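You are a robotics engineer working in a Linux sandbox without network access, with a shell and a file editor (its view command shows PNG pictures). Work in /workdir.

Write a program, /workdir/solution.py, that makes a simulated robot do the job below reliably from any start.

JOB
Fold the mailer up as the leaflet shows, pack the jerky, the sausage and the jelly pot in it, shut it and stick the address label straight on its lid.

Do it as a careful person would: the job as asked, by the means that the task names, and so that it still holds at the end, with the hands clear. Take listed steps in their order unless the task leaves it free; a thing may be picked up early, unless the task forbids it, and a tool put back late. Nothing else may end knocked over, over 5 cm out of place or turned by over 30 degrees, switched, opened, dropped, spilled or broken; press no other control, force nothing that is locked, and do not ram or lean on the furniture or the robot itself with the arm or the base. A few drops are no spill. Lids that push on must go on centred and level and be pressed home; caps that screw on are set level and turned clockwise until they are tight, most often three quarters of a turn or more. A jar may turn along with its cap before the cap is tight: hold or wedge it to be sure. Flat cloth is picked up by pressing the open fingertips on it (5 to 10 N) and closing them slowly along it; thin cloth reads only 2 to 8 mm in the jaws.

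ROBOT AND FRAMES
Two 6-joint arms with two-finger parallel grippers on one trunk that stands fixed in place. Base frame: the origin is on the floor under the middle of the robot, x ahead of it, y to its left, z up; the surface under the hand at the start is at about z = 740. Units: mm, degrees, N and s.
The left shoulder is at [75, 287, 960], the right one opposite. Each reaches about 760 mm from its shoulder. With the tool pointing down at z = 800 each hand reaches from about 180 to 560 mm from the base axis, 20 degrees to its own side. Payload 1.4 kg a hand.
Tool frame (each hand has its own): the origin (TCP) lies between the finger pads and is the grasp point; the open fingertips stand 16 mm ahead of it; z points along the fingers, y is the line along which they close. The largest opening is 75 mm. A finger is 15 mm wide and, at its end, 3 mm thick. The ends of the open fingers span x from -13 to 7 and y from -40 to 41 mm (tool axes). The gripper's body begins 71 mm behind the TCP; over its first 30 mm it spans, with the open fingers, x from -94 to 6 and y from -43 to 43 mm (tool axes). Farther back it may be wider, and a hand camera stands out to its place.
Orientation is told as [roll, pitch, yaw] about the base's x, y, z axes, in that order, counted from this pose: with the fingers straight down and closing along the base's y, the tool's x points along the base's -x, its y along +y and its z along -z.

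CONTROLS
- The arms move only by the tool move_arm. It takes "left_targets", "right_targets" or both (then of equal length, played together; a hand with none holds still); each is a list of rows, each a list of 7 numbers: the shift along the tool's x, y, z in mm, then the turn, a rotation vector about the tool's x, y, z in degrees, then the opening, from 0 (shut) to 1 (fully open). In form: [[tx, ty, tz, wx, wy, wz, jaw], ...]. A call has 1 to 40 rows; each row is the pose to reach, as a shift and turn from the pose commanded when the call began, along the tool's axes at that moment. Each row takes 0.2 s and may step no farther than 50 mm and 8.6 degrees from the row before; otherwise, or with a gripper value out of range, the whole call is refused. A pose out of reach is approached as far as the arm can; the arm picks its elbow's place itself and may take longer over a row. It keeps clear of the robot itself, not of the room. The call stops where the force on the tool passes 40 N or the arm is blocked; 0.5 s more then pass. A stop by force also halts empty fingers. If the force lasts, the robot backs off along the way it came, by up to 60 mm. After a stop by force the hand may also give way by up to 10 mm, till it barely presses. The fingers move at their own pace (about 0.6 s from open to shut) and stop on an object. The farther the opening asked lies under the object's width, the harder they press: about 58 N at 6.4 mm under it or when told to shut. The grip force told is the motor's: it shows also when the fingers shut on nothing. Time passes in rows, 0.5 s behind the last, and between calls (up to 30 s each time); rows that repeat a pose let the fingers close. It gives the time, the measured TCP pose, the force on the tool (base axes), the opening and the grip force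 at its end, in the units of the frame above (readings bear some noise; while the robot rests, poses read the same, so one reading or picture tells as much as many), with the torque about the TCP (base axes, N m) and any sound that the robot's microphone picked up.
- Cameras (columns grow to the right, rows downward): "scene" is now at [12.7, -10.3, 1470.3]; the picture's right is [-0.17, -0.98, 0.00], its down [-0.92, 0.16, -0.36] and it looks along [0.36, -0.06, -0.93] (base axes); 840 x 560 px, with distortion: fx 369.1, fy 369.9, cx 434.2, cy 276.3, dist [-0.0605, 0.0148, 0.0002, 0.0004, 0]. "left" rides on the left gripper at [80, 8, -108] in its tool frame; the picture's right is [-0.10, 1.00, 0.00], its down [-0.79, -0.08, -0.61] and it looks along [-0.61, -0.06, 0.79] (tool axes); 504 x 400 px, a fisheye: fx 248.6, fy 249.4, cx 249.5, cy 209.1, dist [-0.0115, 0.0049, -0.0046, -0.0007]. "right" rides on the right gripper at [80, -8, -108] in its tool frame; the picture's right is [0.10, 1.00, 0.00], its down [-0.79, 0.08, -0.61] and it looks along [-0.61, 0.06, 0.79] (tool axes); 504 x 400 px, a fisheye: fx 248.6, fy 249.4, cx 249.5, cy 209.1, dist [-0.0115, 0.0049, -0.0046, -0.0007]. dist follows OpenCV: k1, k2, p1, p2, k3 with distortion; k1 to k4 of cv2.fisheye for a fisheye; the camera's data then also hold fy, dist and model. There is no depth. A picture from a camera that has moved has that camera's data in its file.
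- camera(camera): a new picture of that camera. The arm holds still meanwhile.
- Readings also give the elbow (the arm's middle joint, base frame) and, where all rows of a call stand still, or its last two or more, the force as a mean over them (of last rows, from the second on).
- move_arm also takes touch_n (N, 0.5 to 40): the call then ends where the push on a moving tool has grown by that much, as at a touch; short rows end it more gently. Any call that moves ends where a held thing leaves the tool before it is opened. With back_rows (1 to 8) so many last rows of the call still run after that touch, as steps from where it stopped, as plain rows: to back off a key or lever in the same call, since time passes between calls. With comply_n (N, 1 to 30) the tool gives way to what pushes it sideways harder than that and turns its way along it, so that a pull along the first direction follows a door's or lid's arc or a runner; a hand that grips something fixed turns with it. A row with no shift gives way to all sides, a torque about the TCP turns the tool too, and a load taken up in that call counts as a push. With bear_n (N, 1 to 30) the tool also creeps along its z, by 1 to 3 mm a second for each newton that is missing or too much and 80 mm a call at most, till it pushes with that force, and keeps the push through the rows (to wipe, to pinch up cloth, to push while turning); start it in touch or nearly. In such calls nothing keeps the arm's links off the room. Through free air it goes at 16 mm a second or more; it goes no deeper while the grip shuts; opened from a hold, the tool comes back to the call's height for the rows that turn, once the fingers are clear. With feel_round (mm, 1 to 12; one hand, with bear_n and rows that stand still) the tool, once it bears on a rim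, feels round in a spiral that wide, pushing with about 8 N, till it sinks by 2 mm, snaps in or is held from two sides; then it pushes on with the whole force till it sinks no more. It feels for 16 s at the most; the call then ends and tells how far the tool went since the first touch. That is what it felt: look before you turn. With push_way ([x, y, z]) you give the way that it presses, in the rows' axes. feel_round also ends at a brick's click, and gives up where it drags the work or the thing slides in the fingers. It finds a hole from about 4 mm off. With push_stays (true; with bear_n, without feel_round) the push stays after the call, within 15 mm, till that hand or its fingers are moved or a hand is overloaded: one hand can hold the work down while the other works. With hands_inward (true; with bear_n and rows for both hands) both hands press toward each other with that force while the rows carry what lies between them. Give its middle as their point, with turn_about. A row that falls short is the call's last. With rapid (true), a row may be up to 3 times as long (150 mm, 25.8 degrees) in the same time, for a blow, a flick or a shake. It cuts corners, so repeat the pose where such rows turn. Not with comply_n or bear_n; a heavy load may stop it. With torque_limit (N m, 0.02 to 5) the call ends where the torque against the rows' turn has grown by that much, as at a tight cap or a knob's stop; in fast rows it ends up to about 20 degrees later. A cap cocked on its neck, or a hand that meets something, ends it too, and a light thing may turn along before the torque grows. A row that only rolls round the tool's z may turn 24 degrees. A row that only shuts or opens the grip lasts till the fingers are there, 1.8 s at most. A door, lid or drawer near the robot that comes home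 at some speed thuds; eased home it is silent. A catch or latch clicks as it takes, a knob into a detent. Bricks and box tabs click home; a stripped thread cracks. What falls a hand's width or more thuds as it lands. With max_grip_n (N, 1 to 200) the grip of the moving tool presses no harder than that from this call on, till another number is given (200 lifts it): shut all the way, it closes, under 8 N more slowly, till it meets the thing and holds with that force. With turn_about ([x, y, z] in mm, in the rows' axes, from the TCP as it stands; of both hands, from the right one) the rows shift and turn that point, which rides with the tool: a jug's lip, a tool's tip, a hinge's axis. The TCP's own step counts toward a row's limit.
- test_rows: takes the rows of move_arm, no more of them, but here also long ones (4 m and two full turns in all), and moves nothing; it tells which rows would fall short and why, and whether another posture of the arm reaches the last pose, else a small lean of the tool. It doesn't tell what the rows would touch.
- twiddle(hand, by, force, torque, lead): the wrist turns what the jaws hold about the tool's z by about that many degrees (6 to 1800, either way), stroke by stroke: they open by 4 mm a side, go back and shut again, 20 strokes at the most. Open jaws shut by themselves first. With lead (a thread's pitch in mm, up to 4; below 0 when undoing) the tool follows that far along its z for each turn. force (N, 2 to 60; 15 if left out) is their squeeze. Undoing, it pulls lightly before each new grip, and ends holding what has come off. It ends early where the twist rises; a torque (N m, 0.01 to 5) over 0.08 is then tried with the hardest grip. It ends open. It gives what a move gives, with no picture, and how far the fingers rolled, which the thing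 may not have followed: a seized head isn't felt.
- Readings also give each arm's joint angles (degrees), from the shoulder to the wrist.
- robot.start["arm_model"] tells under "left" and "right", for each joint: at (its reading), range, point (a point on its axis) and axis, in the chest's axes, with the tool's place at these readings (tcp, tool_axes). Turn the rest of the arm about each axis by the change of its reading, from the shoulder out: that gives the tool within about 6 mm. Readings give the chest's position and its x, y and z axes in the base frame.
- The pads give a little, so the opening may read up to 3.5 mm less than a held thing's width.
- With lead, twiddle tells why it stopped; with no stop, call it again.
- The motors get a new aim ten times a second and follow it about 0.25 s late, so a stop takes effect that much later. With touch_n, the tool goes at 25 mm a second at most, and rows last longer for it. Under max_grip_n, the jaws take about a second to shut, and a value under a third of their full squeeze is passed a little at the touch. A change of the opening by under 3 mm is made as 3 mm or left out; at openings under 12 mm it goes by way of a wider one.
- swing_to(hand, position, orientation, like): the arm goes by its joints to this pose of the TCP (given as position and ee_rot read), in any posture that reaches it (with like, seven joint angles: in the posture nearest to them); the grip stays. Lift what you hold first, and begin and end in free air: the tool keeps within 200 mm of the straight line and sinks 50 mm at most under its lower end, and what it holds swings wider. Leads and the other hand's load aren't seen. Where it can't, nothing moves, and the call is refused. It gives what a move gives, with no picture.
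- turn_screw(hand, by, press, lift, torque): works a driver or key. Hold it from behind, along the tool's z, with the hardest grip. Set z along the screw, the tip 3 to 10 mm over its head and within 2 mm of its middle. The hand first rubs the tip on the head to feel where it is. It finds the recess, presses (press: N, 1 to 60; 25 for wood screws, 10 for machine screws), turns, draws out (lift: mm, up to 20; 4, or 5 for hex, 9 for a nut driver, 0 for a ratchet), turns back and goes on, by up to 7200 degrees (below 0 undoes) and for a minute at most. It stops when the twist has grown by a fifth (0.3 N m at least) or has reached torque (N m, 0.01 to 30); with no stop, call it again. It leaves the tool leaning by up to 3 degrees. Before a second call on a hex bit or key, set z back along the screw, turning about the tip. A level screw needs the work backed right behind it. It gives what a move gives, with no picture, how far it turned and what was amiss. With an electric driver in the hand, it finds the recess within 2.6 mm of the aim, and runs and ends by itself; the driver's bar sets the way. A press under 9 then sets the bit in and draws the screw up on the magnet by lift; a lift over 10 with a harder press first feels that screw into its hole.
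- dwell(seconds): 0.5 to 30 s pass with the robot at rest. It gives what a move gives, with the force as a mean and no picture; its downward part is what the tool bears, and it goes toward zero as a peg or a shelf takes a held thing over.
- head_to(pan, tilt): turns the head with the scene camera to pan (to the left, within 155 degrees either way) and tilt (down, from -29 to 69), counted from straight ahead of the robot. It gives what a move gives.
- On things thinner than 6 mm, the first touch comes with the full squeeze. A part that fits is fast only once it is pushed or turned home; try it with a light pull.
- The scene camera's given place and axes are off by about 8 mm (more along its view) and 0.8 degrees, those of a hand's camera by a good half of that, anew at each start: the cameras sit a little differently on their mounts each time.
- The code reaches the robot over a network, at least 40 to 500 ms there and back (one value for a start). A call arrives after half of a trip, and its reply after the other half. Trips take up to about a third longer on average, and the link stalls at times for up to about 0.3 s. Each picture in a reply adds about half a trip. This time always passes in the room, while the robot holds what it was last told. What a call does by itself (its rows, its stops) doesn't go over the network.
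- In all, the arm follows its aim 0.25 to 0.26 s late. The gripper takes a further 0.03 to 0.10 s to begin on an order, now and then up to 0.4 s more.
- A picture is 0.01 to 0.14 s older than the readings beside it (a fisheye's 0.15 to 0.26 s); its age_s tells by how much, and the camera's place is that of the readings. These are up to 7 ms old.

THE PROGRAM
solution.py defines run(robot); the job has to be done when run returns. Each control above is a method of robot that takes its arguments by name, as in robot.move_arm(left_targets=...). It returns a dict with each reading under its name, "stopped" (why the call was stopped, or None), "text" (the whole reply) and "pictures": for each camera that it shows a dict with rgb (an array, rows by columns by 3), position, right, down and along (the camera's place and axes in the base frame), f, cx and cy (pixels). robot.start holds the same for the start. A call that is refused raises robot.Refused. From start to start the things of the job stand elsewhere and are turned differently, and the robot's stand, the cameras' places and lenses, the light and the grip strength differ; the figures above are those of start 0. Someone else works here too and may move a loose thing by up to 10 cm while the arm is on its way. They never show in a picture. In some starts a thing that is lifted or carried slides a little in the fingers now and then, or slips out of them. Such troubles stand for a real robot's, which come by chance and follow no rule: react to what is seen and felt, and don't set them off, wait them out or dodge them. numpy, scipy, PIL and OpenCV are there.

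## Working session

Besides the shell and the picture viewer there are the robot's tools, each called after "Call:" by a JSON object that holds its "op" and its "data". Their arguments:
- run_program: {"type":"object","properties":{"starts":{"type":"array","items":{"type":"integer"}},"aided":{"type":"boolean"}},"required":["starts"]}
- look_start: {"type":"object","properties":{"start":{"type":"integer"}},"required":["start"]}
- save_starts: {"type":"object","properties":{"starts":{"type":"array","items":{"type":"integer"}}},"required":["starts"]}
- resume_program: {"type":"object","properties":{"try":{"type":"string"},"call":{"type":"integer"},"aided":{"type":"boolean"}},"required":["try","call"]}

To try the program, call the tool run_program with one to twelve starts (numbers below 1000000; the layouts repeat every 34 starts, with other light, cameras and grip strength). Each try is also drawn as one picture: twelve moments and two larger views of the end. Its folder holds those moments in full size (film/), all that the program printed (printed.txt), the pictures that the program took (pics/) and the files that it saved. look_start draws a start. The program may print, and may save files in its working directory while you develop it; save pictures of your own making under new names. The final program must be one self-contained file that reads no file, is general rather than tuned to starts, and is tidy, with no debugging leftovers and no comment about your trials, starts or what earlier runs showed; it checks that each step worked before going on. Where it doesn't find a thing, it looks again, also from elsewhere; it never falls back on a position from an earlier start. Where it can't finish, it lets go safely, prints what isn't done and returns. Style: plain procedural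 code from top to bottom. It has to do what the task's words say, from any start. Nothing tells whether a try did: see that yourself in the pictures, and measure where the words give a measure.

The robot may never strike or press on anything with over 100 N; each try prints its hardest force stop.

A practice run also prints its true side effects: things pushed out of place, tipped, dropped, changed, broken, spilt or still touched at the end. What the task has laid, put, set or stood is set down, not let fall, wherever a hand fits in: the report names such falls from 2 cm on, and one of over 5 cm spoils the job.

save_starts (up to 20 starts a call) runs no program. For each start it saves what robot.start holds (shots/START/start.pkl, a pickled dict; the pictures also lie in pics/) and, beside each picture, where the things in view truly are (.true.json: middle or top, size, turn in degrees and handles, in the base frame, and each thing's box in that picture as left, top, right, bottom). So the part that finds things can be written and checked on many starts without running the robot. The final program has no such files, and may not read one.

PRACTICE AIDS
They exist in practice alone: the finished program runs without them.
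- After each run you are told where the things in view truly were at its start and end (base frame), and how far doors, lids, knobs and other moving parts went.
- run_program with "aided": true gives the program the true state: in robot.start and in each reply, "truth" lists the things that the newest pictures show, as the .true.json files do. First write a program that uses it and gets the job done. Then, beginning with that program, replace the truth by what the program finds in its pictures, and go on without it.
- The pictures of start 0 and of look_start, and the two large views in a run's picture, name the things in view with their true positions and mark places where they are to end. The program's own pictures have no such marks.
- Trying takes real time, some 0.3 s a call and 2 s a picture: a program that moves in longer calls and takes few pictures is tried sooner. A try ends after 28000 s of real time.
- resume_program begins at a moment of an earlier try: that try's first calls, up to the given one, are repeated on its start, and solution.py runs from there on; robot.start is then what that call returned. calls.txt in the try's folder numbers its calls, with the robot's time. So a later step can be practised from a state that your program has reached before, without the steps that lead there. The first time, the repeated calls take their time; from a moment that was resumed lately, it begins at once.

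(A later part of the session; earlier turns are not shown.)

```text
truly, at the start (base frame, mm): mailer middle [424.0, -78.0, 741.0], turned 40.0 degrees; jerky middle [461.0, 417.0, 750.0], turned -82.0 degrees; mailer inside top [421.0, -74.0, 743.0], turned 40.0 degrees; sausage middle [371.0, 245.0, 758.0], turned -105.0 degrees; jelly pot middle [353.0, 379.0, 759.0], turned -138.0 degrees; address label middle [449.0, -419.0, 815.0], turned -89.0 degrees; mailer right lid wing middle [390.0, 143.0, 741.0], turned to 0.0 degrees (shut 90.0, open 0.0); mailer tuck flap middle [243.0, 138.0, 741.0], turned to -0.0 degrees (shut 90.0, open 0.0); mailer lid middle [301.0, 68.0, 741.0], turned to -0.0 degrees (shut 90.0, open 0.0); label feeder middle [490.0, -418.0, 777.0], turned -89.0 degrees; mailer right back ear middle [459.0, 75.0, 741.0], turned to 0.0 degrees (shut 90.0, open 0.0); mailer back wall middle [362.0, -4.0, 741.0], turned to -0.0 degrees (shut 90.0, open 0.0); mailer left inner wall middle [262.0, -213.0, 741.0], turned to 0.0 degrees (shut 90.0, open 0.0); mailer left front ear middle [389.0, -230.0, 741.0], turned to -0.0 degrees (shut 90.0, open 0.0); mailer left wall top middle [291.0, -189.0, 741.0], turned to 0.0 degrees (shut 90.0, open 0.0); mailer left lid wing middle [213.0, -5.0, 741.0], turned to 0.0 degrees (shut 90.0, open 0.0)
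truly, at the end (base frame, mm): address label middle [469.0, -50.0, 810.0], turned -87.0 degrees; label feeder middle [490.0, -418.0, 777.0], turned -89.0 degrees; mailer right wall top middle [468.0, -124.0, 810.0], turned to 91.7 degrees (shut 90.0, open 0.0); mailer right outer wall middle [469.0, -127.0, 776.0], turned to 89.6 degrees (shut 90.0, open 0.0); mailer right inner wall middle [468.0, -120.0, 776.0], turned to 87.7 degrees (shut 90.0, open 0.0); mailer left wall top middle [461.0, 71.0, 810.0], turned to 94.6 degrees (shut 90.0, open 0.0); mailer left outer wall middle [461.0, 74.0, 776.0], turned to 89.6 degrees (shut 90.0, open 0.0); mailer left inner wall middle [461.0, 67.0, 776.0], turned to 84.8 degrees (shut 90.0, open 0.0); mailer front wall middle [403.0, -29.0, 776.0], turned to 89.5 degrees (shut 90.0, open 0.0); mailer lid middle [465.0, -26.0, 808.0], turned to 91.5 degrees (shut 90.0, open 0.0); mailer back wall middle [526.0, -24.0, 776.0], turned to 90.7 degrees (shut 90.0, open 0.0)
truly, parts that move: mailer right lid wing turns from 90 (shut) to 0 (open) degrees: 0 at the start, 0 to 117.5 on the way, 89.1 at the end; mailer tuck flap turns from 90 (shut) to 0 (open) degrees: -0 at the start, -1.4 to 121.5 on the way, 88.1 at the end; mailer lid turns from 90 (shut) to 0 (open) degrees: -0 at the start, -47 to 91.5 on the way, 91.5 at the end; mailer right back ear turns from 90 (shut) to 0 (open) degrees: 0 at the start, -11.7 to 145.3 on the way, 89.5 at the end; mailer back wall turns from 90 (shut) to 0 (open) degrees: -0 at the start, -0 to 140.6 on the way, 90.7 at the end; mailer left inner wall turns from 90 (shut) to 0 (open) degrees: 0 at the start, 0 to 103.4 on the way, 84.8 at the end; mailer left front ear turns from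 90 (shut) to 0 (open) degrees: -0 at the start, -30.3 to 154.2 on the way, 89.5 at the end; mailer left wall top turns from 90 (shut) to 0 (open) degrees: 0 at the start, 0 to 99.4 on the way, 94.6 at the end
0@0 1@51 2@98 3@125 4@237 5@295 6@384 7@509 8@565 9@627 10@650 11@670 12@690 13@711 14@731 15@780 16@830 real 2339s

start 56: the program ran to its end; ended at 1379 s after 776 calls; force stops 0; side effects: none; picture: runs/116_start56/film.png
truly, at the start (base frame, mm): mailer middle [369.0, -66.0, 741.0], turned -97.0 degrees; jerky middle [688.0, 123.0, 750.0], turned 118.0 degrees; mailer inside top [373.0, -67.0, 743.0], turned -97.0 degrees; sausage middle [394.0, 423.0, 758.0], turned -101.0 degrees; jelly pot middle [535.0, 221.0, 759.0], turned 132.0 degrees; address label middle [440.0, -423.0, 815.0], turned -92.0 degrees; mailer front wall middle [274.0, -55.0, 741.0], turned to 0.0 degrees (shut 90.0, open 0.0); mailer right front ear middle [260.0, -180.0, 741.0], turned to -0.0 degrees (shut 90.0, open 0.0); mailer right outer wall middle [353.0, -201.0, 741.0], turned to 0.0 degrees (shut 90.0, open 0.0); mailer right wall top middle [349.0, -239.0, 741.0], turned to 0.0 degrees (shut 90.0, open 0.0); mailer back wall middle [464.0, -78.0, 741.0], turned to -0.0 degrees (shut 90.0, open 0.0); mailer left front ear middle [290.0, 69.0, 741.0], turned to -0.0 degrees (shut 90.0, open 0.0); mailer left inner wall middle [394.0, 143.0, 741.0], turned to 0.0 degrees (shut 90.0, open 0.0); mailer right back ear middle [448.0, -202.0, 741.0], turned to 0.0 degrees (shut 90.0, open 0.0); mailer left wall top middle [389.0, 106.0, 741.0], turned to 0.0 degrees (shut 90.0, open 0.0); mailer right inner wall middle [344.0, -276.0, 741.0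], turned to 0.0 degrees (shut 90.0, open 0.0)
truly, at the end (base frame, mm): address label middle [466.0, -50.0, 810.0], turned -87.0 degrees; label feeder middle [481.0, -424.0, 777.0], turned -92.0 degrees; mailer right wall top middle [474.0, -124.0, 810.0], turned to 93.0 degrees (shut 90.0, open 0.0); mailer right outer wall middle [474.0, -127.0, 776.0], turned to 89.6 degrees (shut 90.0, open 0.0); mailer right inner wall middle [474.0, -120.0, 776.0], turned to 86.4 degrees (shut 90.0, open 0.0); mailer left wall top middle [464.0, 72.0, 810.0], turned to 94.7 degrees (shut 90.0, open 0.0); mailer left outer wall middle [464.0, 75.0, 776.0], turned to 89.6 degrees (shut 90.0, open 0.0); mailer left inner wall middle [465.0, 68.0, 776.0], turned to 84.7 degrees (shut 90.0, open 0.0); mailer front wall middle [407.0, -29.0, 776.0], turned to 89.4 degrees (shut 90.0, open 0.0); mailer lid middle [470.0, -26.0, 808.0], turned to 91.5 degrees (shut 90.0, open 0.0); mailer back wall middle [530.0, -23.0, 776.0], turned to 90.7 degrees (shut 90.0, open 0.0)
truly, parts that move: mailer front wall turns from 90 (shut) to 0 (open) degrees: 0 at the start, 0 to 145.9 on the way, 89.4 at the end; mailer right front ear turns from 90 (shut) to 0 (open) degrees: -0 at the start, -26.2 to 150.5 on the way, 89.5 at the end; mailer right outer wall turns from 90 (shut) to 0 (open) degrees: 0 at the start, 0 to 90.2 on the way, 89.6 at the end; mailer right wall top turns from 90 (shut) to 0 (open) degrees: 0 at the start, 0 to 94.1 on the way, 93 at the end; mailer back wall turns from 90 (shut) to 0 (open) degrees: -0 at the start, -0.1 to 141.8 on the way, 90.7 at the end; mailer left front ear turns from 90 (shut) to 0 (open) degrees: -0 at the start, -26.2 to 151.2 on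 the way, 89.5 at the end; mailer left inner wall turns from 90 (shut) to 0 (open) degrees: 0 at the start, 0 to 103 on the way, 84.7 at the end; mailer right back ear turns from 90 (shut) to 0 (open) degrees: 0 at the start, -14.2 to 141.6 on the way, 89.5 at the end
0@0 1@51 2@117 3@162 4@223 5@284 6@385 7@466 8@522 9@580 10@600 11@620 12@640 13@661 14@677 15@726 16@776 real 2000s

start 57: the program ran to its end; ended at 1364 s after 720 calls; force stops 0; side effects: none; picture: runs/116_start57/film.png
truly, at the start (base frame, mm): mailer middle [419.0, 24.0, 741.0], turned -114.0 degrees; jerky middle [650.0, 417.0, 750.0], turned 52.0 degrees; mailer inside top [423.0, 23.0, 743.0], turned -114.0 degrees; sausage middle [413.0, 354.0, 758.0], turned -140.0 degrees; jelly pot middle [451.0, 490.0, 759.0], turned -69.0 degrees; address label middle [511.0, -356.0, 815.0], turned -105.0 degrees; mailer right front ear middle [282.0, -51.0, 741.0], turned to -0.0 degrees (shut 90.0, open 0.0); mailer front wall middle [332.0, 64.0, 741.0], turned to 0.0 degrees (shut 90.0, open 0.0); mailer right outer wall middle [364.0, -99.0, 741.0], turned to 0.0 degrees (shut 90.0, open 0.0); mailer right wall top middle [348.0, -134.0, 741.0], turned to 0.0 degrees (shut 90.0, open 0.0); mailer right inner wall middle [333.0, -168.0, 741.0], turned to 0.0 degrees (shut 90.0, open 0.0); mailer left front ear middle [384.0, 177.0, 741.0], turned to -0.0 degrees (shut 90.0, open 0.0); mailer right back ear middle [455.0, -128.0, 741.0], turned to 0.0 degrees (shut 90.0, open 0.0); mailer back wall middle [507.0, -15.0, 741.0], turned to -0.0 degrees (shut 90.0, open 0.0); mailer left outer wall middle [475.0, 148.0, 741.0], turned to 0.0 degrees (shut 90.0, open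 0.0); mailer left wall top middle [490.0, 183.0, 741.0], turned to 0.0 degrees (shut 90.0, open 0.0)
truly, at the end (base frame, mm): address label middle [467.0, -65.0, 810.0], turned -88.0 degrees; label feeder middle [551.0, -367.0, 777.0], turned -105.0 degrees; mailer right wall top middle [473.0, -136.0, 810.0], turned to 93.0 degrees (shut 90.0, open 0.0); mailer right outer wall middle [473.0, -140.0, 776.0], turned to 89.6 degrees (shut 90.0, open 0.0); mailer right inner wall middle [473.0, -132.0, 776.0], turned to 86.4 degrees (shut 90.0, open 0.0); mailer left wall top middle [464.0, 59.0, 810.0], turned to 94.5 degrees (shut 90.0, open 0.0); mailer left outer wall middle [464.0, 62.0, 776.0], turned to 89.6 degrees (shut 90.0, open 0.0); mailer left inner wall middle [464.0, 55.0, 776.0], turned to 84.9 degrees (shut 90.0, open 0.0); mailer front wall middle [407.0, -42.0, 776.0], turned to 89.5 degrees (shut 90.0, open 0.0); mailer lid middle [469.0, -39.0, 808.0], turned to 91.5 degrees (shut 90.0, open 0.0); mailer back wall middle [529.0, -36.0, 776.0], turned to 90.7 degrees (shut 90.0, open 0.0)
truly, parts that move: mailer right front ear turns from 90 (shut) to 0 (open) degrees: -0 at the start, -24.6 to 148.8 on the way, 89.5 at the end; mailer front wall turns from 90 (shut) to 0 (open) degrees: 0 at the start, 0 to 145.4 on the way, 89.5 at the end; mailer right outer wall turns from 90 (shut) to 0 (open) degrees: 0 at the start, 0 to 90.3 on the way, 89.6 at the end; mailer right wall top turns from 90 (shut) to 0 (open) degrees: 0 at the start, 0 to 98.7 on the way, 93 at the end; mailer right inner wall turns from 90 (shut) to 0 (open) degrees: 0 at the start, 0 to 109.5 on the way, 86.4 at the end; mailer left front ear turns from 90 (shut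) to 0 (open) degrees: -0 at the start, -24.6 to 151.6 on the way, 89.5 at the end; mailer right back ear turns from 90 (shut) to 0 (open) degrees: 0 at the start, -27.9 to 152.1 on the way, 89.5 at the end; mailer back wall turns from 90 (shut) to 0 (open) degrees: -0 at the start, -0 to 146.8 on the way, 90.7 at the end
0@0 1@51 2@69 3@114 4@181 5@248 6@337 7@393 8@449 9@506 10@526 11@560 12@580 13@601 14@621 15@670 16@720 real 1983s
```

```bash
cd /workdir; sed -n '/^def fold_ears/,$p' src/4_fold.py; sed -n '/^def right_back_wall/,/^def fold_ears/p' src/4_fold.py
```

```text
def fold_ears(side):
    carry_to('right' if side == 'right' else 'rest')
    hold_floor(side)
    ears = {wall: f'{side} {wall} ear' for wall in ('front', 'back')}
    for enough in (78, 78, 72, 50):
        undone = [wall for wall, ear in ears.items() if S.box[ear] < enough]
        if not undone:
            return right_walls(side)
        for wall in undone:
            fold_ear(side, wall)
        view = look(side, **dict.fromkeys(ears.values(), (85, -50, 110)), **wall_ranges())[0]
        for ear in ears.values():
            if S.box[ear] > 25:  # an ear that is seen edge-on is easily taken for its shadow
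                S.box[ear] = max(S.box[ear], ear_angle(view, ear))
    raise Failure(f'the {side} ears could not be folded in')


def fold_side(side):
    """Roll a side over its ears until its tabs are heard to click in and it is seen to stand."""
    shift = raise_side(side)
    roll_over(side, shift)
    S.clicks = 0
    roll_down(side, shift)
    for _ in range(4):
        lock_side(side, shift)
        park('left', 'right')
        locked = {side + ' ' + part: 90 for part in ('outer', 'top', 'inner', 'front ear', 'back ear')}
        S.box.update(locked, front=88, back=88)
        look('left', 'right', lid=(S.box['lid'], -70, 50), **{side + '_outer': (90, 20, 95)})
        standing = S.box[side + ' outer'] > 75
        if S.clicks and standing:
            S.fixed.update(locked, front=88, back=88)
            return S.box.update(S.fixed)
        shift = S.clicks = 0
        sprung = {side + ' outer': (50, 20, 95), side + ' top': (40, 10, 100), side + ' inner': (70, 30, 120)}
        look('left', 'right', **wall_ranges(), **{} if standing else sprung)
        hold_floor(side)
        right_walls(side)
        if standing:
            release_floor(side)
            travel(side, astride(side, 0, 115, 50, pitch=35))
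            move(side, astride(side, 0, 20, 50, pitch=35), step=15)
        else:
            regain_side(side)
            roll_down(side, 0)
    raise Failure(f'the {side} side could not be locked')


def right_back_wall(side):
    """Push the lid forward until the back ear stands on the floor, and on, so that it weighs less on the wall."""
    start = S.box['back'], S.box['lid']
    p, R, _ = behind_wing(side, *start, 30, 180)
    travel(side, (p + 40 * Z, R, 0))
    move(side, (p, R, 0), behind_wing(side, *start, 30), step=20)
    follow(side, [behind_wing(side, *angles) for angles in (*np.linspace(start, (92, 12), 7), (92, 12))], 3)
    dwell(4)
    move(side, behind_wing(side, 85, -10), behind_wing(side, 85, -10, 20), behind_wing(side, 85, -10, 20, 185), step=12)
    move(side, behind_wing(side, 85, -10, -80, 195))
    S.box.update(back=85, lid=-10)


def right_front_wall(side):
    s = -SIDE[side]
    R = rot(box_way(1, 0, 0), 10) @ tilted(box_way(-s, 0, 0), 20, box_way(-s, -.7, 0))

    def at(y, z, force=0):
        return lean(side, tip(box_point(80 * s, y, z), R, 0), box_way(0, force, 0))

    travel(side, at(-105, 110))
    move(side, at(-105, 45), at(-80, 45), at(-64, 45, 1.5), step=15)
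    move(side, at(-95, 50), at(-95, 110), step=20)
    S.box['front'] = 85


def raise_side(side):
    """Stand the side's outer and inner wall up as one; the fingertips stay behind the inner wall."""
    s = -SIDE[side]
    for _ in range(5):
        lift = lifter(side, box_point(246 * s, -8, 0), box_way(-s, 0, 0), 145)
        hook(lift, 20, 1.8)
        move(side, *(on_arc(lift, angle, reach, force, push, tilt, np.interp(angle, (20, 75), (0, 25))) for angle, reach, force, push, tilt in (
            (30, 138, 1.5, 1, 50), (45, 125, 1.5, 0, 50), (60, 118, 1.5, 0, 45), (75, 118, 2, 0, 45), (88, 118, 2, 0, 45))), step=12)
        look(side, **{side + '_outer': (75, 0, 100), side + '_top': (8, 0, 40), side + '_inner': (8, 0, 40)})
        if S.box[side + ' outer'] > 40:
            p, R, _ = on_arc(lift, 90, 122)
            return in_box(p + R @ TIP)[0] * s - 105.8
    raise Failure(f'the {side} side could not be lifted')


def rolling(side, shift, angle, tilt, force, gap):
    """The inner of the open fingers on the inner wall, which has come over by this angle in all."""
    s, (c, n) = -SIDE[side], cos_sin(angle)
    inward = box_way(-s, 0, 0)
    R = rot(box_way(1, 0, 0), np.interp(angle, (150, 225), (25, 35))) @ tilted(inward, tilt, box_way(0, -1, 0))
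    finger = np.sign(R[:, 1] @ inward) * gap / 2
    x = np.interp(angle, (90, 180, 270), (100.9, 98.5, 94)) + 50 * c + np.interp(angle, (90, 180, 270), (4, 2, 1.5)) * n
    z = np.interp(angle, (180, 270), (74, 70)) + 50 * n - 2 * c
    point = box_point(s * (shift + x), np.interp(angle, (150, 225), (-8, 22)), z)
    return lean(side, tip(point, R, gap, y=finger), force * (inward * n + Z * c), vec(0, finger, TIP[2]))


def roll_over(side, shift):
    """Bend the inner wall over the ears with one finger, while the other keeps the outer wall up."""
    move(side, *(rolling(side, shift, 90, 45, 2.5, gap) for gap in range(0, 76, 15)), step=10)
    move(side, *(rolling(side, shift, *stage) for stage in (
        (105, 42, 4, 75), (120, 36, 4, 75), (135, 28, 4, 75), (150, 18, 4, 75), (165, 8, 4, 75), (185, 0, 4, 72))), step=10)


def roll_down(side, shift):
    move(side, *(rolling(side, shift, angle, 0, force, gap) for angle, force, gap in (
        (200, 3, 62), (212, 3, 52), (225, 2, 44), (240, 1, 34), (250, 1, 30))), step=6)
    release_floor(side)


def regain_side(side):
    """Get the jaws back astride a side that has sprung open."""
    s = -SIDE[side]

    def at(x, z, tilt, gap, force=0):
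        R = rot(box_way(1, 0, 0), 25) @ tilted(box_way(-s, 0, 0), tilt, box_way(0, -1, 0))
        finger = np.sign(R[:, 1] @ box_way(s, 0, 0)) * gap / 2
        return lean(side, tip(box_point(s * x, 0, z), R, gap, y=finger), box_way(-s * force, 0, 0))

    travel(side, at(185, 110, 45, OPEN))
    move(side, at(185, 35, 45, OPEN), at(140, 35, 45, OPEN, 1), at(104, 45, 45, OPEN, 3), at(104, 55, 20, 62, 3), step=12)


def astride(side, shift, height, gap, down=0, pitch=45):
    """Both fingers down along the double wall; at the full pitch the crook of the hand lies on its top."""
    point = box_point(-SIDE[side] * (shift + 97.5), pitch - 10, height)
    pose = tip(point, rot(box_way(1, 0, 0), pitch) @ frame(-Z, box_way(0, -1, 0)), gap)
    return lean(side, pose, -down * Z, vec(8, 0, -65))


def lock_side(side, shift):
    """Squeeze the walls together and press the tabs into their slots."""
    for height in (12, 16):  # the top must be free to rise while the tabs sweep over the floor
        move(side, astride(side, shift, height, 30, pitch=35), step=5)
        jaws(side, 0)
        if jaw_gap(side) < 15:
            break
    jaws(side, 14)
    move(side, astride(side, shift, 18, 14, 3), step=5)
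    for _ in range(5):
        jaws(side, 0, 40)
        jaws(side, 0, 6)  # a harder grip would keep the walls from sliding on the ears
        move(side, astride(side, shift, 18, 0, 20), step=4)
        jaws(side, 20)
        move(side, astride(side, shift, 22, 14, 2), step=8)
        if S.clicks >= 2:
            break
    move(side, astride(side, shift, 25, 35), step=8)
    move(side, astride(side, shift, 115, 35), step=20)


def wall_ranges():
    return {'front': (S.box['front'], 50, 100), 'back': (S.box['back'], 50, 100), 'lid': (S.box['lid'], -70, 50)}


def right_walls(side):
    """The ears of a wall that leans outward stand too high for a side to roll over them."""
    if 'back' not in S.fixed:
        right_back_wall(side)
        right_front_wall(side)
        look(side, **wall_ranges())


def fold_ears(side):
```

```bash
cd /workdir; sed -n '/== 6/,$p' runs/116_start40/log.txt | cut -c1-170 | head -75
```

```text
== 6 locking the right side call 355 t635 real 907
  375 hook:1313 ro=5 rt=3 ri=3 r[242 -5 22]g0
  376 hook:1314 ro=0 rt=1 ri=1 r[255 -8 22]g0
  387 hook:1319 ro=6 rt=5 ri=4 r[240 -7 23]g0
  388 hook:1320 ro=13 rt=10 ri=10 r[230 -7 54]g0
  389 raise_side:1519 rbe=89 ro=86 rt=7 ri=6 r[101 -10 122]g0
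  392 LOOK raise_side:1521 d0.007 0.6s err -1.4,4.8,0.1 ro=83/86 rt=7/7 ri=5/6
  393 roll_over:1542 ro=90 r[120  2 107]g75
  394 roll_over:1543 rt=64 ri=49 r[88 -9 61]g72
  395 roll_down:1548 rt=76 ri=85 r[91 21 28]g28
  396 release_floo:1453 M381,61,0 y-89 t0 F=83 l[-59 -17 112]g0
  397 lock_side:1576 M384,60,0 y-89 t0 rt=74 ri=89 r[91 26 18]g28
  398 lock_side:1577 M387,69,1 y-91 t0 rt=69 ri=111 r[91 26 17]g8
  399 lock_side:1580 M388,67,0 y-91 t0 ri=108 r[91 27 17]g13
  401 lock_side:1583 M388,70,1 y-90 t0 ri=111 r[90 36 24]g9
  404 lock_side:1586 M388,69,6 y-90 t3 ri=109 r[90 34 21]g20
  405 lock_side:1587 M387,70,0 y-90 t0 ri=106 r[88 37 25]g13
  406 lock_side:1583 M389,71,2 y-91 t1 lid=-9 ri=111 r[90 37 25]g9
  409 lock_side:1586 M389,71,6 y-91 t3 ri=109 r[89 34 21]g20
  410 lock_side:1587 M388,69,0 y-91 t0 ri=106 r[89 36 25]g13
  411 lock_side:1583 ri=111 r[91 36 25]g9
  414 lock_side:1586 M389,69,6 y-91 t3 ri=109 r[91 33 21]g20
  415 lock_side:1587 M388,69,0 y-91 t0 ri=106 r[89 36 25]g13
  416 lock_side:1583 ri=111 r[91 36 25]g9
  419 lock_side:1586 M388,70,5 y-91 t3 ri=109 r[89 33 21]g20
  420 lock_side:1587 M387,70,0 y-90 t0 r[90 37 25]g13
  424 lock_side:1586 M388,70,5 y-91 t3 r[90 33 21]g20
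  425 lock_side:1587 M387,68,0 y-90 t0 ri=106 r[90 36 24]g13
  426 lock_side:1590 M387,61,0 y-90 t0 ro=89 rt=63 ri=94 r[89 37 26]g35
  427 lock_side:1591 M384,46,36 y-91 t11 ro=86 rt=50 ri=83 r[ 95 33 108]g35
  428 fold_side:1631 M386,78,0 y-89 t0 rbe=86 ro=51 rt=42 ri=66 l[-284 -41 224]g75
  434 LOOK fold_side:1634 d0.004 0.7s err -0.6,2.6,0.2 rbe=90/86 ro=50/51 rt=86/42 ri=90/66
  439 LOOK fold_side:1641 d0.000 1.4s err -0.7,2.9,0.2 rbe=90/86 rt=43/42 ri=64/66
  446 right_back_w:1493 B=84 r[106 107 140]g0
  447 right_back_w:1493 B=88 r[106 95 144]g0
  448 right_back_w:1493 B=90 r[106 88 151]g0
  449 right_back_w:1493 B=92 lid=-6 rw=3 r[105 77 152]g0
  450 right_back_w:1493 lid=0 r[104 68 151]g0
  451 right_back_w:1493 B=90 lid=5 rw=7 r[105 60 150]g0
  452 right_back_w:1493 M383,78,0 y-91 t0 r[106 54 152]g0
  454 right_back_w:1494 rw=6 
  455 right_back_w:1495 B=83 lid=-5 rw=2 r[185 115 141]g0
  458 right_front_:1508 M387,79,0 y-88 t0 F=85 ro=49 rt=46 ri=71 r[ 83 -73 46]g0
  459 right_front_:1509 rt=42 ri=66 r[ 81 -97 108]g0
  462 LOOK right_walls:1603 d0.002 0.7s err 0.1,2.7,0.8 F=81/85 lid=-4/-5 rbe=90/86
  464 regain_side:1563 rbe=90 ro=90 r[71 -7 66]g62
  465 roll_down:1548 ro=89 ri=100 r[91 21 26]g30
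  466 release_floo:1453 M381,76,0 y-86 t0 F=82 ri=99 l[-59 -19 112]g0
  467 lock_side:1576 M384,72,0 y-86 t0 ri=100 r[95 26 17]g30
  468 lock_side:1577 M386,82,1 y-87 t0 ro=90 ri=116 r[95 26 17]g9
  469 lock_side:1580 M386,80,1 y-87 t0 lid=-6 r[95 26 17]g12
  470 lock_side:1581 rfe=90 ri=112 r[94 37 24]g12
  471 lock_side:1583 M387,82,1 y-86 t0 ri=114 r[95 37 24]g9
  474 lock_side:1586 M387,82,4 y-87 t2 ri=100 r[92 34 21]g20
  475 lock_side:1587 M386,81,0 y-87 t0 ri=106 r[94 37 25]g14
  476 lock_side:1583 M387,83,1 y-87 t0 ri=111 r[94 37 25]g9
  479 lock_side:1586 M387,82,7 y-87 t4 ri=109 r[95 34 21]g20
  480 lock_side:1587 M386,82,0 y-87 t0 ri=106 r[93 37 25]g14
  481 lock_side:1583 ri=111 r[95 37 24]g9
  484 lock_side:1586 M387,82,4 y-87 t2 ri=109 r[92 34 21]g20
  485 lock_side:1587 M386,83,1 y-87 t0 r[93 37 25]g13
  486 lock_side:1583 ri=111 r[94 37 25]g9
  489 lock_side:1586 M387,84,8 y-87 t4 ri=109 r[94 34 21]g20
  490 lock_side:1587 M386,83,0 y-87 t0 ri=107 r[92 37 25]g13
  491 lock_side:1583 ri=110 r[93 37 25]g9
  494 lock_side:1586 M387,83,8 y-87 t4 ri=109 r[94 34 21]g20
  495 lock_side:1587 M386,81,0 y-87 t0 ri=104 r[94 36 24]g14
  496 lock_side:1590 M386,71,0 y-87 t0 ro=88 ri=93 r[93 38 26]g36
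  497 lock_side:1591 M384,88,0 y-85 t0 rfe=88 rbe=86 ro=52 ri=68 r[ 98 33 111]g35
  504 LOOK fold_side:1634 d0.004 0.6s err -1.5,2.1,-0.2 lid=-6/-7 rbe=90/86 ro=50/51 rt=85/42 ri=90/68
  509 LOOK fold_side:1641 d0.000 1.5s err -1.5,2.7,-0.2 rbe=90/86 rt=48/42 ri=60/68
  516 right_back_w:1493 B=85 r[106 103 145]g0
  517 right_back_w:1493 B=88 r[105 93 147]g0
  518 right_back_w:1493 B=90 r[105 85 149]g0
  519 right_back_w:1493 B=92 lid=-4 rw=3 r[105 75 150]g0
```

```bash
cd /workdir; for s in 48 49 55 56 51; do echo "--- $s"; sed -n '/== 6/,/== 7/p' runs/116_start$s/log.txt | grep -E 'roll_|lock_side|release|fold_side|raise_side' | cut -c1-150 | head -22; done
```

```text
--- 48
  356 raise_side:1519 rbe=89 ro=86 rt=7 ri=6 r[101 -7 123]g0
  359 LOOK raise_side:1521 d0.004 0.7s err 10.6,5.5,0.0 ro=84/86 rt=2/7 ri=5/6
  360 roll_over:1542 ro=90 r[122  4 106]g75
  361 roll_over:1543 rt=68 ri=47 r[89 -7 62]g72
  362 roll_down:1548 ro=89 rt=76 ri=83 r[91 22 27]g31
  363 release_floo:1453 M369,88,1 y-88 t0 F=83 ri=87 l[-59 -18 112]g0
  364 lock_side:1576 M371,88,0 y-88 t0 r[91 27 18]g28
  365 lock_side:1577 M375,97,0 y-90 t0 lid=-8 rt=69 ri=111 r[91 27 17]g8
  366 lock_side:1580 ri=108 r[90 28 17]g12
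  367 lock_side:1581 M373,99,0 y-88 t0 rbe=91 ro=90 r[87 36 25]g12
  368 lock_side:1583 ri=110 r[87 37 25]g9
  371 lock_side:1586 M374,99,5 y-89 t3 ri=109 r[87 34 22]g20
  372 lock_side:1587 M374,100,0 y-89 t0 ri=106 r[87 38 27]g14
  373 lock_side:1583 M376,101,1 y-90 t0 ri=110 r[88 38 27]g9
  376 lock_side:1586 M376,100,7 y-90 t4 ri=109 r[87 34 23]g20
  377 lock_side:1587 M375,99,0 y-90 t0 r[88 38 27]g13
  378 lock_side:1583 ri=111 r[89 38 27]g9
  381 lock_side:1586 M376,99,5 y-90 t2 ri=109 r[87 34 22]g20
  382 lock_side:1587 M376,99,0 y-90 t0 ri=107 r[87 38 26]g14
  383 lock_side:1583 M377,101,1 y-91 t0 ri=111 r[88 38 27]g8
  386 lock_side:1586 M377,100,6 y-90 t3 ri=109 r[86 34 23]g20
  387 lock_side:1587 M376,99,0 y-91 t0 ri=106 r[88 37 26]g14
--- 49
  496 raise_side:1519 rbe=88 ro=85 rt=7 ri=6 r[101 -10 124]g0
  499 LOOK raise_side:1521 d0.013 0.7s err 2.6,5.4,0.6 rbe=85/89 ro=84/86 rt=10/7 ri=-1/6
  500 roll_over:1542 rbe=90 ro=90 r[118  3 107]g75
  501 roll_over:1543 rt=57 ri=56 r[87 -8 62]g72
  502 roll_down:1548 ro=89 rt=74 ri=85 r[89 23 28]g30
  503 release_floo:1453 M372,66,0 y-90 t0 F=82 l[-60 -17 111]g0
  504 lock_side:1576 M375,64,0 y-89 t0 rt=72 ri=89 r[89 29 19]g30
  505 lock_side:1577 M378,73,1 y-91 t0 lid=-9 rt=69 ri=111 r[90 29 18]g8
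  506 lock_side:1580 M378,71,0 y-91 t0 rt=67 ri=109 r[90 29 17]g14
  507 lock_side:1581 rt=68 ri=107 r[90 36 24]g14
  508 lock_side:1583 ri=111 r[90 36 24]g9
  511 lock_side:1586 M378,72,3 y-91 t1 ri=109 r[90 36 24]g19
  512 lock_side:1587 M377,73,0 y-91 t0 r[88 38 25]g13
  515 lock_side:1585 M379,74,1 y-91 t0 r[93 36 23]g9
  516 lock_side:1586 M379,74,3 y-91 t1 r[89 37 24]g19
  517 lock_side:1587 M378,74,0 y-91 t0 ri=106 r[87 37 25]g14
  518 lock_side:1583 ri=111 r[88 37 25]g9
  521 lock_side:1586 M379,74,3 y-92 t2 ri=109 r[90 35 23]g19
  522 lock_side:1587 M377,75,0 y-91 t0 r[88 37 25]g13
  523 lock_side:1583 M379,75,1 y-92 t0 ri=110 r[89 37 25]g9
  526 lock_side:1586 ri=109 r[88 36 24]g19
  527 lock_side:1587 M377,75,1 y-91 t0 r[87 37 25]g13
--- 55
  415 raise_side:1519 rbe=89 ro=86 rt=7 ri=6 r[102 -11 120]g0
  418 LOOK raise_side:1521 d0.019 0.6s err 2.1,-0.7,-0.3 ro=83/86 rt=14/6 ri=1/6
  419 roll_over:1542 rbe=90 ro=90 r[122  0 103]g75
  420 roll_over:1543 rbe=94 rt=73 ri=43 r[ 91 -11 61]g72
  421 roll_down:1548 rbe=92 ri=87 r[92 21 29]g29
  422 release_floo:1453 M378,24,0 y-87 t0 F=82 B=82 rfe=89 rbe=89 l[-57 -18 114]g0
  423 lock_side:1576 M382,21,0 y-86 t0 rt=71 ri=92 r[92 28 19]g29
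  424 lock_side:1577 M385,31,1 y-88 t0 lid=-5 rt=69 ri=111 r[92 28 19]g9
  425 lock_side:1580 M385,29,0 y-88 t0 rt=66 ri=109 r[92 29 17]g14
  426 lock_side:1581 rt=69 ri=106 r[92 37 25]g14
  427 lock_side:1583 M385,31,0 y-88 t0 ri=111 r[93 38 25]g9
  430 lock_side:1586 M385,31,2 y-88 t1 ri=109 r[92 36 23]g20
  431 lock_side:1587 M385,31,0 y-88 t0 ri=106 r[90 38 25]g14
  432 lock_side:1583 M387,33,1 y-89 t0 ri=111 r[91 39 25]g9
  435 lock_side:1586 M387,32,3 y-89 t1 ri=109 r[91 37 23]g20
  436 lock_side:1587 M386,33,1 y-88 t0 r[89 39 26]g13
  437 lock_side:1583 M386,35,1 y-88 t0 ri=110 r[89 38 26]g9
  440 lock_side:1586 M386,34,4 y-89 t2 ri=109 r[90 37 23]g20
  441 lock_side:1587 M385,35,0 y-88 t0 ri=106 r[88 38 25]g14
  442 lock_side:1583 ri=111 r[89 38 26]g9
  445 lock_side:1586 M385,35,5 y-88 t3 ri=109 r[90 36 23]g19
  446 lock_side:1587 M385,35,0 y-88 t0 ri=108 r[88 38 26]g14
--- 56
  426 raise_side:1519 rbe=89 ro=86 rt=7 ri=6 r[101 -10 119]g0
  429 LOOK raise_side:1521 d0.018 0.6s err 1.2,4.4,-0.1 ro=82/86 rt=13/6 ri=3/6
  430 roll_over:1542 ro=90 r[121  2 106]g75
  431 roll_over:1543 rbe=92 rt=72 ri=40 r[ 89 -11 62]g72
  432 roll_down:1548 rbe=89 ro=89 ri=85 r[90 19 28]g31
  433 release_floo:1453 M379,16,0 y-90 t0 F=82 ri=86 l[-61 -19 110]g0
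  434 lock_side:1576 M384,15,0 y-90 t0 ri=90 r[90 29 19]g28
  435 lock_side:1577 M386,22,1 y-91 t0 rt=69 ri=111 r[91 29 18]g9
  436 lock_side:1580 M386,20,0 y-91 t0 rt=67 ri=108 r[91 29 17]g15
  437 lock_side:1581 B=83 rt=70 ri=105 r[91 37 22]g14
  438 lock_side:1583 ri=110 r[92 38 23]g9
  441 lock_side:1586 M387,21,2 y-91 t1 ri=109 r[93 36 21]g20
  442 lock_side:1587 M386,22,0 y-90 t0 r[91 38 23]g13
  446 lock_side:1586 M387,22,4 y-91 t2 r[93 35 21]g20
  447 lock_side:1587 M385,22,0 y-91 t0 r[91 36 23]g13
  451 lock_side:1586 M386,22,5 y-91 t3 rt=76 ri=103 r[92 34 21]g20
  452 lock_side:1587 M384,22,0 y-90 t0 rt=80 ri=100 r[90 34 22]g13
  455 lock_side:1585 F=86 B=86 r[94 33 20]g9 heard:click, click
  456 lock_side:1586 M384,22,8 y-91 t4 rt=94 ri=86 r[93 33 19]g20
  457 lock_side:1587 M383,20,0 y-90 t0 F=88 lid=-7 r[91 33 20]g14
  458 lock_side:1590 B=88 r[91 32 23]g35
  466 LOOK fold_side:1634 d0.000 0.7s err 1.6,3.0,0.6 rfe=82/90 rbe=83/90 ro=98/90 rt=90/93 ri=90/86
--- 51
  387 raise_side:1519 ro=86 rt=7 ri=6 r[102 -8 127]g0
  390 LOOK raise_side:1521 d0.006 0.6s err -0.4,-1.8,-0.6 ro=85/86 rt=2/7 ri=13/6
  391 roll_over:1542 rfe=90 ro=90 r[120  3 109]g75
  392 roll_over:1543 rt=87 ri=20 r[89 -6 65]g72
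  393 roll_down:1548 B=86 rbe=92 rt=99 ri=60 r[92 21 28]g29
  394 release_floo:1453 M374,137,0 y-87 t0 l[-59 -16 113]g0
  395 lock_side:1576 M378,137,0 y-87 t0 lid=-11 ri=62 r[90 27 22]g29
  396 lock_side:1577 M385,149,2 y-90 t1 F=86 B=83 rbe=90 rt=67 ri=113 r[89 29 23]g8
  397 lock_side:1580 M385,147,0 y-90 t0 rt=70 ri=106 r[89 29 22]g13
  398 lock_side:1581 M387,147,2 y-90 t1 r[89 33 24]g13
  399 lock_side:1583 ri=110 r[90 33 25]g9
  402 lock_side:1586 M385,146,3 y-89 t1 rt=80 ri=99 r[88 30 19]g19 heard:click, click
  403 lock_side:1587 M385,146,0 y-89 t0 F=88 B=88 lid=-13 rt=83 ri=96 r[92 34 25]g13
  412 LOOK fold_side:1634 d0.005 0.7s err 0.6,-3.4,-0.0 lid=-12/-13 rt=94/83 ri=92/96
```

```bash
cd /workdir; sed -n '/== 6/,$p' runs/116_start47/log.txt | cut -c1-200 | head -60; for s in 38 42 45 54 57; do echo "--- $s"; sed -n '/== 6/,/== 7/p' runs/116_start$s/log.txt | grep -E 'lock_side' | cut -c1-130 | head -9; done
```

```text
== 6 locking the right side call 356 t631 real 928
  375 hook:1313 ro=5 rt=4 ri=3 r[242 -5 24]g0
  376 hook:1314 ro=0 rt=0 ri=1 r[255 -7 23]g0
  388 hook:1319 ro=5 rt=5 ri=4 r[240 -5 24]g0
  389 hook:1320 ro=12 rt=10 ri=10 r[230 -6 54]g0
  390 raise_side:1519 ro=86 rt=7 ri=6 r[101 -8 124]g0
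  393 LOOK raise_side:1521 d0.023 0.6s err -10.0,-1.0,0.4 rfe=86/89 ro=84/86 rt=4/6 ri=5/6
  394 roll_over:1542 rfe=90 ro=90 r[121  3 106]g74
  395 roll_over:1543 rt=64 ri=51 r[92 -7 62]g74
  396 roll_down:1548 rt=74 ri=86 r[92 22 28]g28
  397 release_floo:1453 M391,73,0 y-89 t0 F=83 l[-59 -19 109]g0
  398 lock_side:1576 M395,72,0 y-88 t0 ri=90 r[91 28 20]g28
  399 lock_side:1577 M399,81,1 y-91 t0 lid=-8 rt=69 ri=111 r[91 28 19]g8
  400 lock_side:1580 ri=109 r[91 29 18]g12
  401 lock_side:1581 rbe=91 r[91 38 25]g13
  402 lock_side:1583 rbe=90 ri=111 r[91 38 25]g9
  405 lock_side:1586 M399,82,3 y-90 t2 ri=109 r[88 36 22]g19
  406 lock_side:1587 M398,82,0 y-90 t0 ri=106 r[88 38 26]g14
  407 lock_side:1583 M400,84,1 y-90 t0 ri=111 r[89 39 27]g9
  410 lock_side:1586 M400,84,7 y-90 t4 ri=109 r[90 35 22]g19
  411 lock_side:1587 M399,82,0 y-90 t0 ri=107 r[88 39 27]g14
  412 lock_side:1583 ri=111 r[90 38 26]g9
  415 lock_side:1586 M399,83,6 y-90 t3 ri=109 r[90 35 23]g19
  416 lock_side:1587 M398,82,1 y-90 t0 r[89 38 26]g13
  417 lock_side:1583 M399,84,1 y-90 t0 r[89 37 26]g9
  420 lock_side:1586 M399,83,5 y-90 t3 r[88 35 22]g19
  421 lock_side:1587 M398,82,0 y-91 t0 ri=107 r[89 37 27]g13
  422 lock_side:1583 M399,84,1 y-91 t0 ri=110 r[90 37 26]g9
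  425 lock_side:1586 M399,83,6 y-91 t3 ri=109 r[89 34 22]g19
  426 lock_side:1587 M397,84,0 y-90 t0 r[89 37 26]g13
  427 lock_side:1590 M398,76,0 y-90 t0 ro=89 rt=62 ri=95 r[87 38 28]g35
  428 lock_side:1591 M394,58,57 y-90 t15 lo=2 rt=58 ri=93 r[ 95 35 110]g35
  430 fold_side:1631 M350,-219,28 y-22 t26 B=67 lfe=-10 lo=-0 rfe=88 rbe=88 ro=51 rt=41 ri=66 r[421 -29 221]g75
  435 seen rw=-0
  435 LOOK fold_side:1634 d0.224 4.2s err -53.7,107.2,-106.3 F=88/84 B=88/67 lid=-83/-9 ro=57/51 rt=90/41 ri=90/66
  440 LOOK fold_side:1641 d0.022 7.1s err -6.2,-4.1,0.4 F=97/84 B=57/67 lid=-35/-9 ro=54/51 rt=78/41 ri=116/66
  441 hold_down:1241 lbe=-5 l[-45 -15 109]g0
  442 hold_down:1243 M347,-226,0 y-22 t0 B=69 lid=-10 l[-46 -15 25]g0
  443 hold_down:1244  l[-47 -14  7]g0 left hand out of reach, approached as far as the arm can:row 7 (row 7: the arm would meet the robot's body; short by 9.0 mm and 1.0 degrees)
  445 hold_down:1249  l[-47 -14  7]g0 left hand out of reach, approached as far as the arm can:row 1 (row 1: the arm would meet the robot's body; short by 7.0 mm and 1.0 degrees)
  447 hold_down:1249  l[-47 -15  7]g0 left hand out of reach, approached as far as the arm can:row 1 (row 1: the arm would meet the robot's body; short by 6.0 mm and 1.0 degrees)
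  450 right_back_w:1491 B=46 lid=-15 r[151 175 98]g0
  451 right_back_w:1492 M346,-222,0 y-19 t0 B=62 rw=-2 r[135 185 60]g0
  452 right_back_w:1493 M341,-208,0 y-7 t0 B=81 rw=6 r[100 170 77]g0
  453 right_back_w:1493 M341,-208,2 y-7 t1 lo=1 r[ 98 165 91]g0
  454 right_back_w:1493 M340,-207,4 y-7 t2 rw=8 r[ 98 150 121]g0
  455 right_back_w:1493 rw=24 r[102 126 133]g0
  456 right_back_w:1493 M340,-207,0 y-6 t0 rw=12 r[ 97 101 155]g0
  462 right_back_w:1496 lid=-11 r[195 20 160]g0
  468 LOOK right_walls:1603 d0.017 1.5s err -1.3,-3.0,-0.4 F=80/84 B=91/80 lid=-25/-11 lbe=-8/-5 rw=-1/12 ro=53/50 rt=76/41 ri=116/66
  470 regain_side:1563 rfe=90 rbe=91 ro=90 r[ 66 -10 64]g62
  471 roll_down:1548 M342,-207,0 y-6 t0 ri=106 r[91 20 26]g30
  472 release_floo:1453  l[-47 -8  6]g0 left hand out of reach, approached as far as the arm can:row 1 (row 1: the arm would meet the robot's body; short by 17.0 mm and 2.0 degrees)
  474 lock_side:1576 ri=109 r[92 22 15]g30
  475 lock_side:1577 ri=117 r[93 23 15]g9
  476 lock_side:1580 ri=116 r[92 23 15]g14
  477 lock_side:1581 ri=114 r[92 32 23]g14
  478 lock_side:1583 B=82 ri=116 r[93 32 23]g9
  481 lock_side:1586 ri=96 r[88 31 20]g19
  482 lock_side:1587 ri=102 r[91 33 23]g14
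--- 38
  408 lock_side:1576 M376,122,0 y-86 t0 B=86 r[90 27 22]g29
  409 lock_side:1577 M386,138,3 y-90 t1 lid=-9 rt=71 ri=109 r[85 32 23]g8
  410 lock_side:1580 M386,135,0 y-90 t0 rt=69 r[88 28 18]g14
  411 lock_side:1581 M386,133,0 y-90 t0 r[90 38 25]g15
  412 lock_side:1583 M388,133,0 y-91 t0 B=84 r[89 38 25]g9
  415 lock_side:1586 M388,133,8 y-91 t4 F=88 rt=90 ri=89 r[91 36 20]g20 heard:click, click
  416 lock_side:1587 M386,129,1 y-90 t0 B=88 rt=94 ri=86 r[91 38 23]g13
--- 42
  417 lock_side:1576 M385,35,0 y-88 t0 lid=-7 ri=64 r[91 27 19]g30
  418 lock_side:1577 M391,48,2 y-90 t1 rt=70 ri=110 r[88 30 20]g8
  419 lock_side:1580 M391,47,0 y-90 t0 r[89 30 19]g14
  421 lock_side:1583 M392,45,1 y-90 t0 B=84 r[90 38 25]g9
  424 lock_side:1586 M392,45,8 y-90 t4 F=88 rt=86 ri=94 r[90 35 19]g19 heard:click, click
  425 lock_side:1587 M390,42,1 y-89 t0 B=88 rt=92 ri=88 r[92 38 24]g13
--- 45
  379 lock_side:1576 M375,95,0 y-89 t0 ri=69 r[91 27 20]g28
  380 lock_side:1577 M380,106,1 y-91 t0 B=83 lid=-9 rt=70 ri=110 r[90 28 20]g8
  381 lock_side:1580 M380,103,0 y-90 t0 ri=105 r[90 29 20]g13
  382 lock_side:1581 M380,105,2 y-89 t1 r[88 32 24]g13
  383 lock_side:1583 ri=110 r[89 32 24]g9
  386 lock_side:1586 rt=80 ri=99 r[91 32 20]g19 heard:click, click
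  387 lock_side:1587 M379,105,0 y-89 t0 F=88 B=87 rt=85 ri=95 r[89 35 23]g13
--- 54
  423 lock_side:1576 M382,27,0 y-88 t0 lid=-10 ri=62 r[90 27 19]g29
  424 lock_side:1577 M390,40,2 y-90 t1 B=90 rt=72 ri=109 r[87 31 21]g9
  425 lock_side:1580 M390,38,0 y-91 t0 rt=69 r[90 28 15]g14
  427 lock_side:1583 M393,37,1 y-92 t0 rt=71 r[90 37 23]g9
  430 lock_side:1586 M392,36,9 y-91 t5 rt=95 ri=85 r[93 35 18]g20 heard:click, click
  431 lock_side:1587 M391,33,0 y-91 t0 r[92 38 22]g14
--- 57
  376 lock_side:1576 M387,89,0 y-89 t0 ri=62 r[90 27 21]g29
  377 lock_side:1577 M396,104,2 y-91 t1 B=85 lid=-10 rbe=90 rt=71 ri=109 r[86 31 22]g9
  378 lock_side:1580 M396,102,0 y-92 t0 r[88 29 18]g14
  379 lock_side:1581 rt=69 r[89 38 25]g14
  380 lock_side:1583 rt=72 r[88 38 26]g9
  382 lock_side:1585 M398,101,1 y-92 t0 r[90 35 23]g9
  383 lock_side:1586 M398,101,7 y-92 t4 rt=92 ri=88 r[89 35 21]g20 heard:click, click
  384 lock_side:1587 M395,99,1 y-91 t0 B=88 rt=93 ri=86 r[90 37 24]g14
  385 lock_side:1590 M394,95,0 y-91 t0 r[91 35 23]g35
```

```bash
cd /workdir/dev; cat > t51.py <<'E'
import re,glob,sys
for run in sorted(sum((glob.glob(f'/workdir/runs/{p}_*') for p in sys.argv[1:]),[])):
    st={}; o=[]; seen=set(); cyc=0; on=False
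    for l in open(run+'/log.txt'):
        if 'left ears' in l: break
        if 'LOOK' in l or 'find' in l: continue
        w=l.split(); fn=w[1].split(':')[0] if len(w)>1 else ''
        if 'right ears' in l: on=True
        if on and fn in('right_back_w','right_front_','hook','roll_over','roll_down','release_floo','lock_side') and fn not in seen and (fn!='release_floo' or 'roll_down' in seen or 'roll_over' in seen):
            seen.add(fn); o.append(f"{fn[:10]}: F{st.get('F')} B{st.get('B')} L{st.get('lid')}"+(f" rt{st.get('rt')} ri{st.get('ri')}" if fn=='lock_side' else '')+(f" e{st.get('rfe')},{st.get('rbe')}" if fn=='hook' else ''))
        for k,v in re.findall(r'\b(F|B|lid|rt|ri|rfe|rbe)=(-?\d+)',l): st[k]=int(v)
        if fn=='lock_side' and re.search(r'g(19|20)\b',l): cyc+=1
        if 'click' in l and 'c' not in seen: seen.add('c'); o.append(f'CLICK {cyc}')
    print(run[-11:],' | '.join(x for x in o if not x.startswith(('roll_down','release'))))
E
python t51.py 111 116
```

```text
/111_start1 right_back: F83 B58 L-25 | right_fron: F83 B82 L-3 | hook: F87 B82 L-3 e88,87 | roll_over: F87 B82 L-3 | lock_side: F87 B82 L-3 rt60 ri54 | CLICK 2
111_start12 right_back: F83 B65 L-29 | right_fron: F83 B84 L-8 | hook: F87 B84 L-8 e90,87 | roll_over: F87 B84 L-8 | lock_side: F87 B84 L-8 rt82 ri29 | CLICK 0
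111_start16 right_back: F81 B66 L-28 | right_fron: F81 B85 L-5 | hook: F87 B85 L-5 e90,85 | roll_over: F87 B85 L-5 | lock_side: F87 B85 L-5 rt90 ri18 | CLICK 0
111_start19 right_back: F83 B67 L-31 | right_fron: F83 B85 L-4 | hook: F88 B85 L-4 e91,87 | roll_over: F88 B85 L-4 | lock_side: F88 B85 L-4 rt94 ri16 | CLICK 1
111_start25 right_back: F82 B67 L-32 | right_fron: F82 B85 L-3 | hook: F87 B85 L-3 e92,88 | roll_over: F87 B85 L-3 | lock_side: F87 B85 L-3 rt94 ri14 | CLICK 0
111_start29 right_back: F83 B65 L-30 | right_fron: F83 B84 L-9 | hook: F86 B84 L-9 e89,91 | roll_over: F86 B84 L-9 | lock_side: F86 B84 L-9 rt85 ri23
/111_start3 right_back: F84 B64 L-28 | right_fron: F84 B84 L-4 | hook: F88 B84 L-4 e90,85 | roll_over: F88 B84 L-4 | lock_side: F88 B84 L-4 rt83 ri26 | CLICK 0
111_start30 right_back: F83 B62 L-28 | right_fron: F83 B82 L-7 | hook: F86 B82 L-7 e89,87 | roll_over: F86 B82 L-7 | lock_side: F86 B82 L-7 rt64 ri48 | CLICK 1
111_start33 right_back: F81 B63 L-27 | right_fron: F81 B82 L-7 | hook: F86 B82 L-7 e90,85 | roll_over: F86 B82 L-7 | lock_side: F86 B82 L-7 rt60 ri51 | CLICK 2
/111_start5 right_back: F83 B66 L-30 | right_fron: F83 B84 L-8 | hook: F87 B84 L-8 e88,85 | roll_over: F87 B84 L-8 | lock_side: F87 B84 L-8 rt83 ri27 | CLICK 0
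/111_start7 right_back: F81 B63 L-30 | right_fron: F81 B84 L-3 | hook: F87 B84 L-3 e91,85 | roll_over: F87 B84 L-3 | lock_side: F87 B84 L-3 rt86 ri23 | CLICK 2
/111_start9 right_back: F84 B72 L-33 | right_fron: F84 B86 L-10 | hook: F87 B86 L-11 e88,92 | roll_over: F87 B86 L-11 | lock_side: F87 B86 L-11 rt95 ri18 | CLICK 0
116_start38 right_back: F82 B66 L-31 | right_fron: F82 B84 L-7 | hook: F87 B84 L-7 e90,88 | roll_over: F87 B84 L-7 | lock_side: F86 B84 L-7 rt96 ri63 | CLICK 1
116_start40 right_back: F82 B61 L-27 | right_fron: F82 B82 L-7 | hook: F87 B82 L-7 e89,86 | roll_over: F87 B82 L-7 | lock_side: F83 B82 L-7 rt76 ri85
116_start42 right_back: F83 B64 L-29 | right_fron: F83 B84 L-6 | hook: F87 B84 L-6 e90,88 | roll_over: F87 B84 L-6 | lock_side: F85 B85 L-6 rt95 ri62 | CLICK 1
116_start45 right_back: F82 B63 L-29 | right_fron: F82 B83 L-7 | hook: F87 B83 L-7 e88,86 | roll_over: F87 B83 L-7 | lock_side: F85 B85 L-7 rt93 ri64 | CLICK 1
116_start47 right_back: F84 B61 L-27 | right_fron: F84 B82 L-7 | hook: F88 B82 L-7 e88,89 | roll_over: F88 B82 L-7 | lock_side: F83 B82 L-7 rt74 ri86
116_start48 right_back: F82 B64 L-27 | right_fron: F82 B83 L-7 | hook: F87 B83 L-7 e89,85 | roll_over: F87 B83 L-7 | lock_side: F83 B83 L-7 rt76 ri87
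116_start49 right_back: F83 B62 L-27 | right_fron: F83 B83 L-7 | hook: F88 B83 L-7 e91,83 | roll_over: F88 B83 L-7 | lock_side: F82 B83 L-7 rt74 ri85
116_start51 right_back: F82 B69 L-32 | right_fron: F82 B85 L-10 | hook: F88 B85 L-10 e88,94 | roll_over: F88 B85 L-10 | lock_side: F88 B86 L-10 rt99 ri60 | CLICK 1
116_start54 right_back: F81 B80 L-37 | right_fron: F81 B92 L-8 | hook: F87 B92 L-8 e89,90 | roll_over: F87 B92 L-8 | lock_side: F87 B92 L-8 rt99 ri58 | CLICK 1
116_start55 right_back: F83 B60 L-25 | right_fron: F83 B81 L-3 | hook: F88 B81 L-3 e92,86 | roll_over: F88 B81 L-3 | lock_side: F82 B82 L-3 rt73 ri87 | CLICK 5
116_start56 right_back: F81 B61 L-26 | right_fron: F81 B82 L-5 | hook: F87 B82 L-5 e90,84 | roll_over: F87 B82 L-5 | lock_side: F82 B82 L-5 rt72 ri86 | CLICK 3
116_start57 right_back: F82 B71 L-31 | right_fron: F82 B85 L-8 | hook: F87 B85 L-8 e88,90 | roll_over: F87 B85 L-8 | lock_side: F87 B86 L-8 rt99 ri59 | CLICK 1
```

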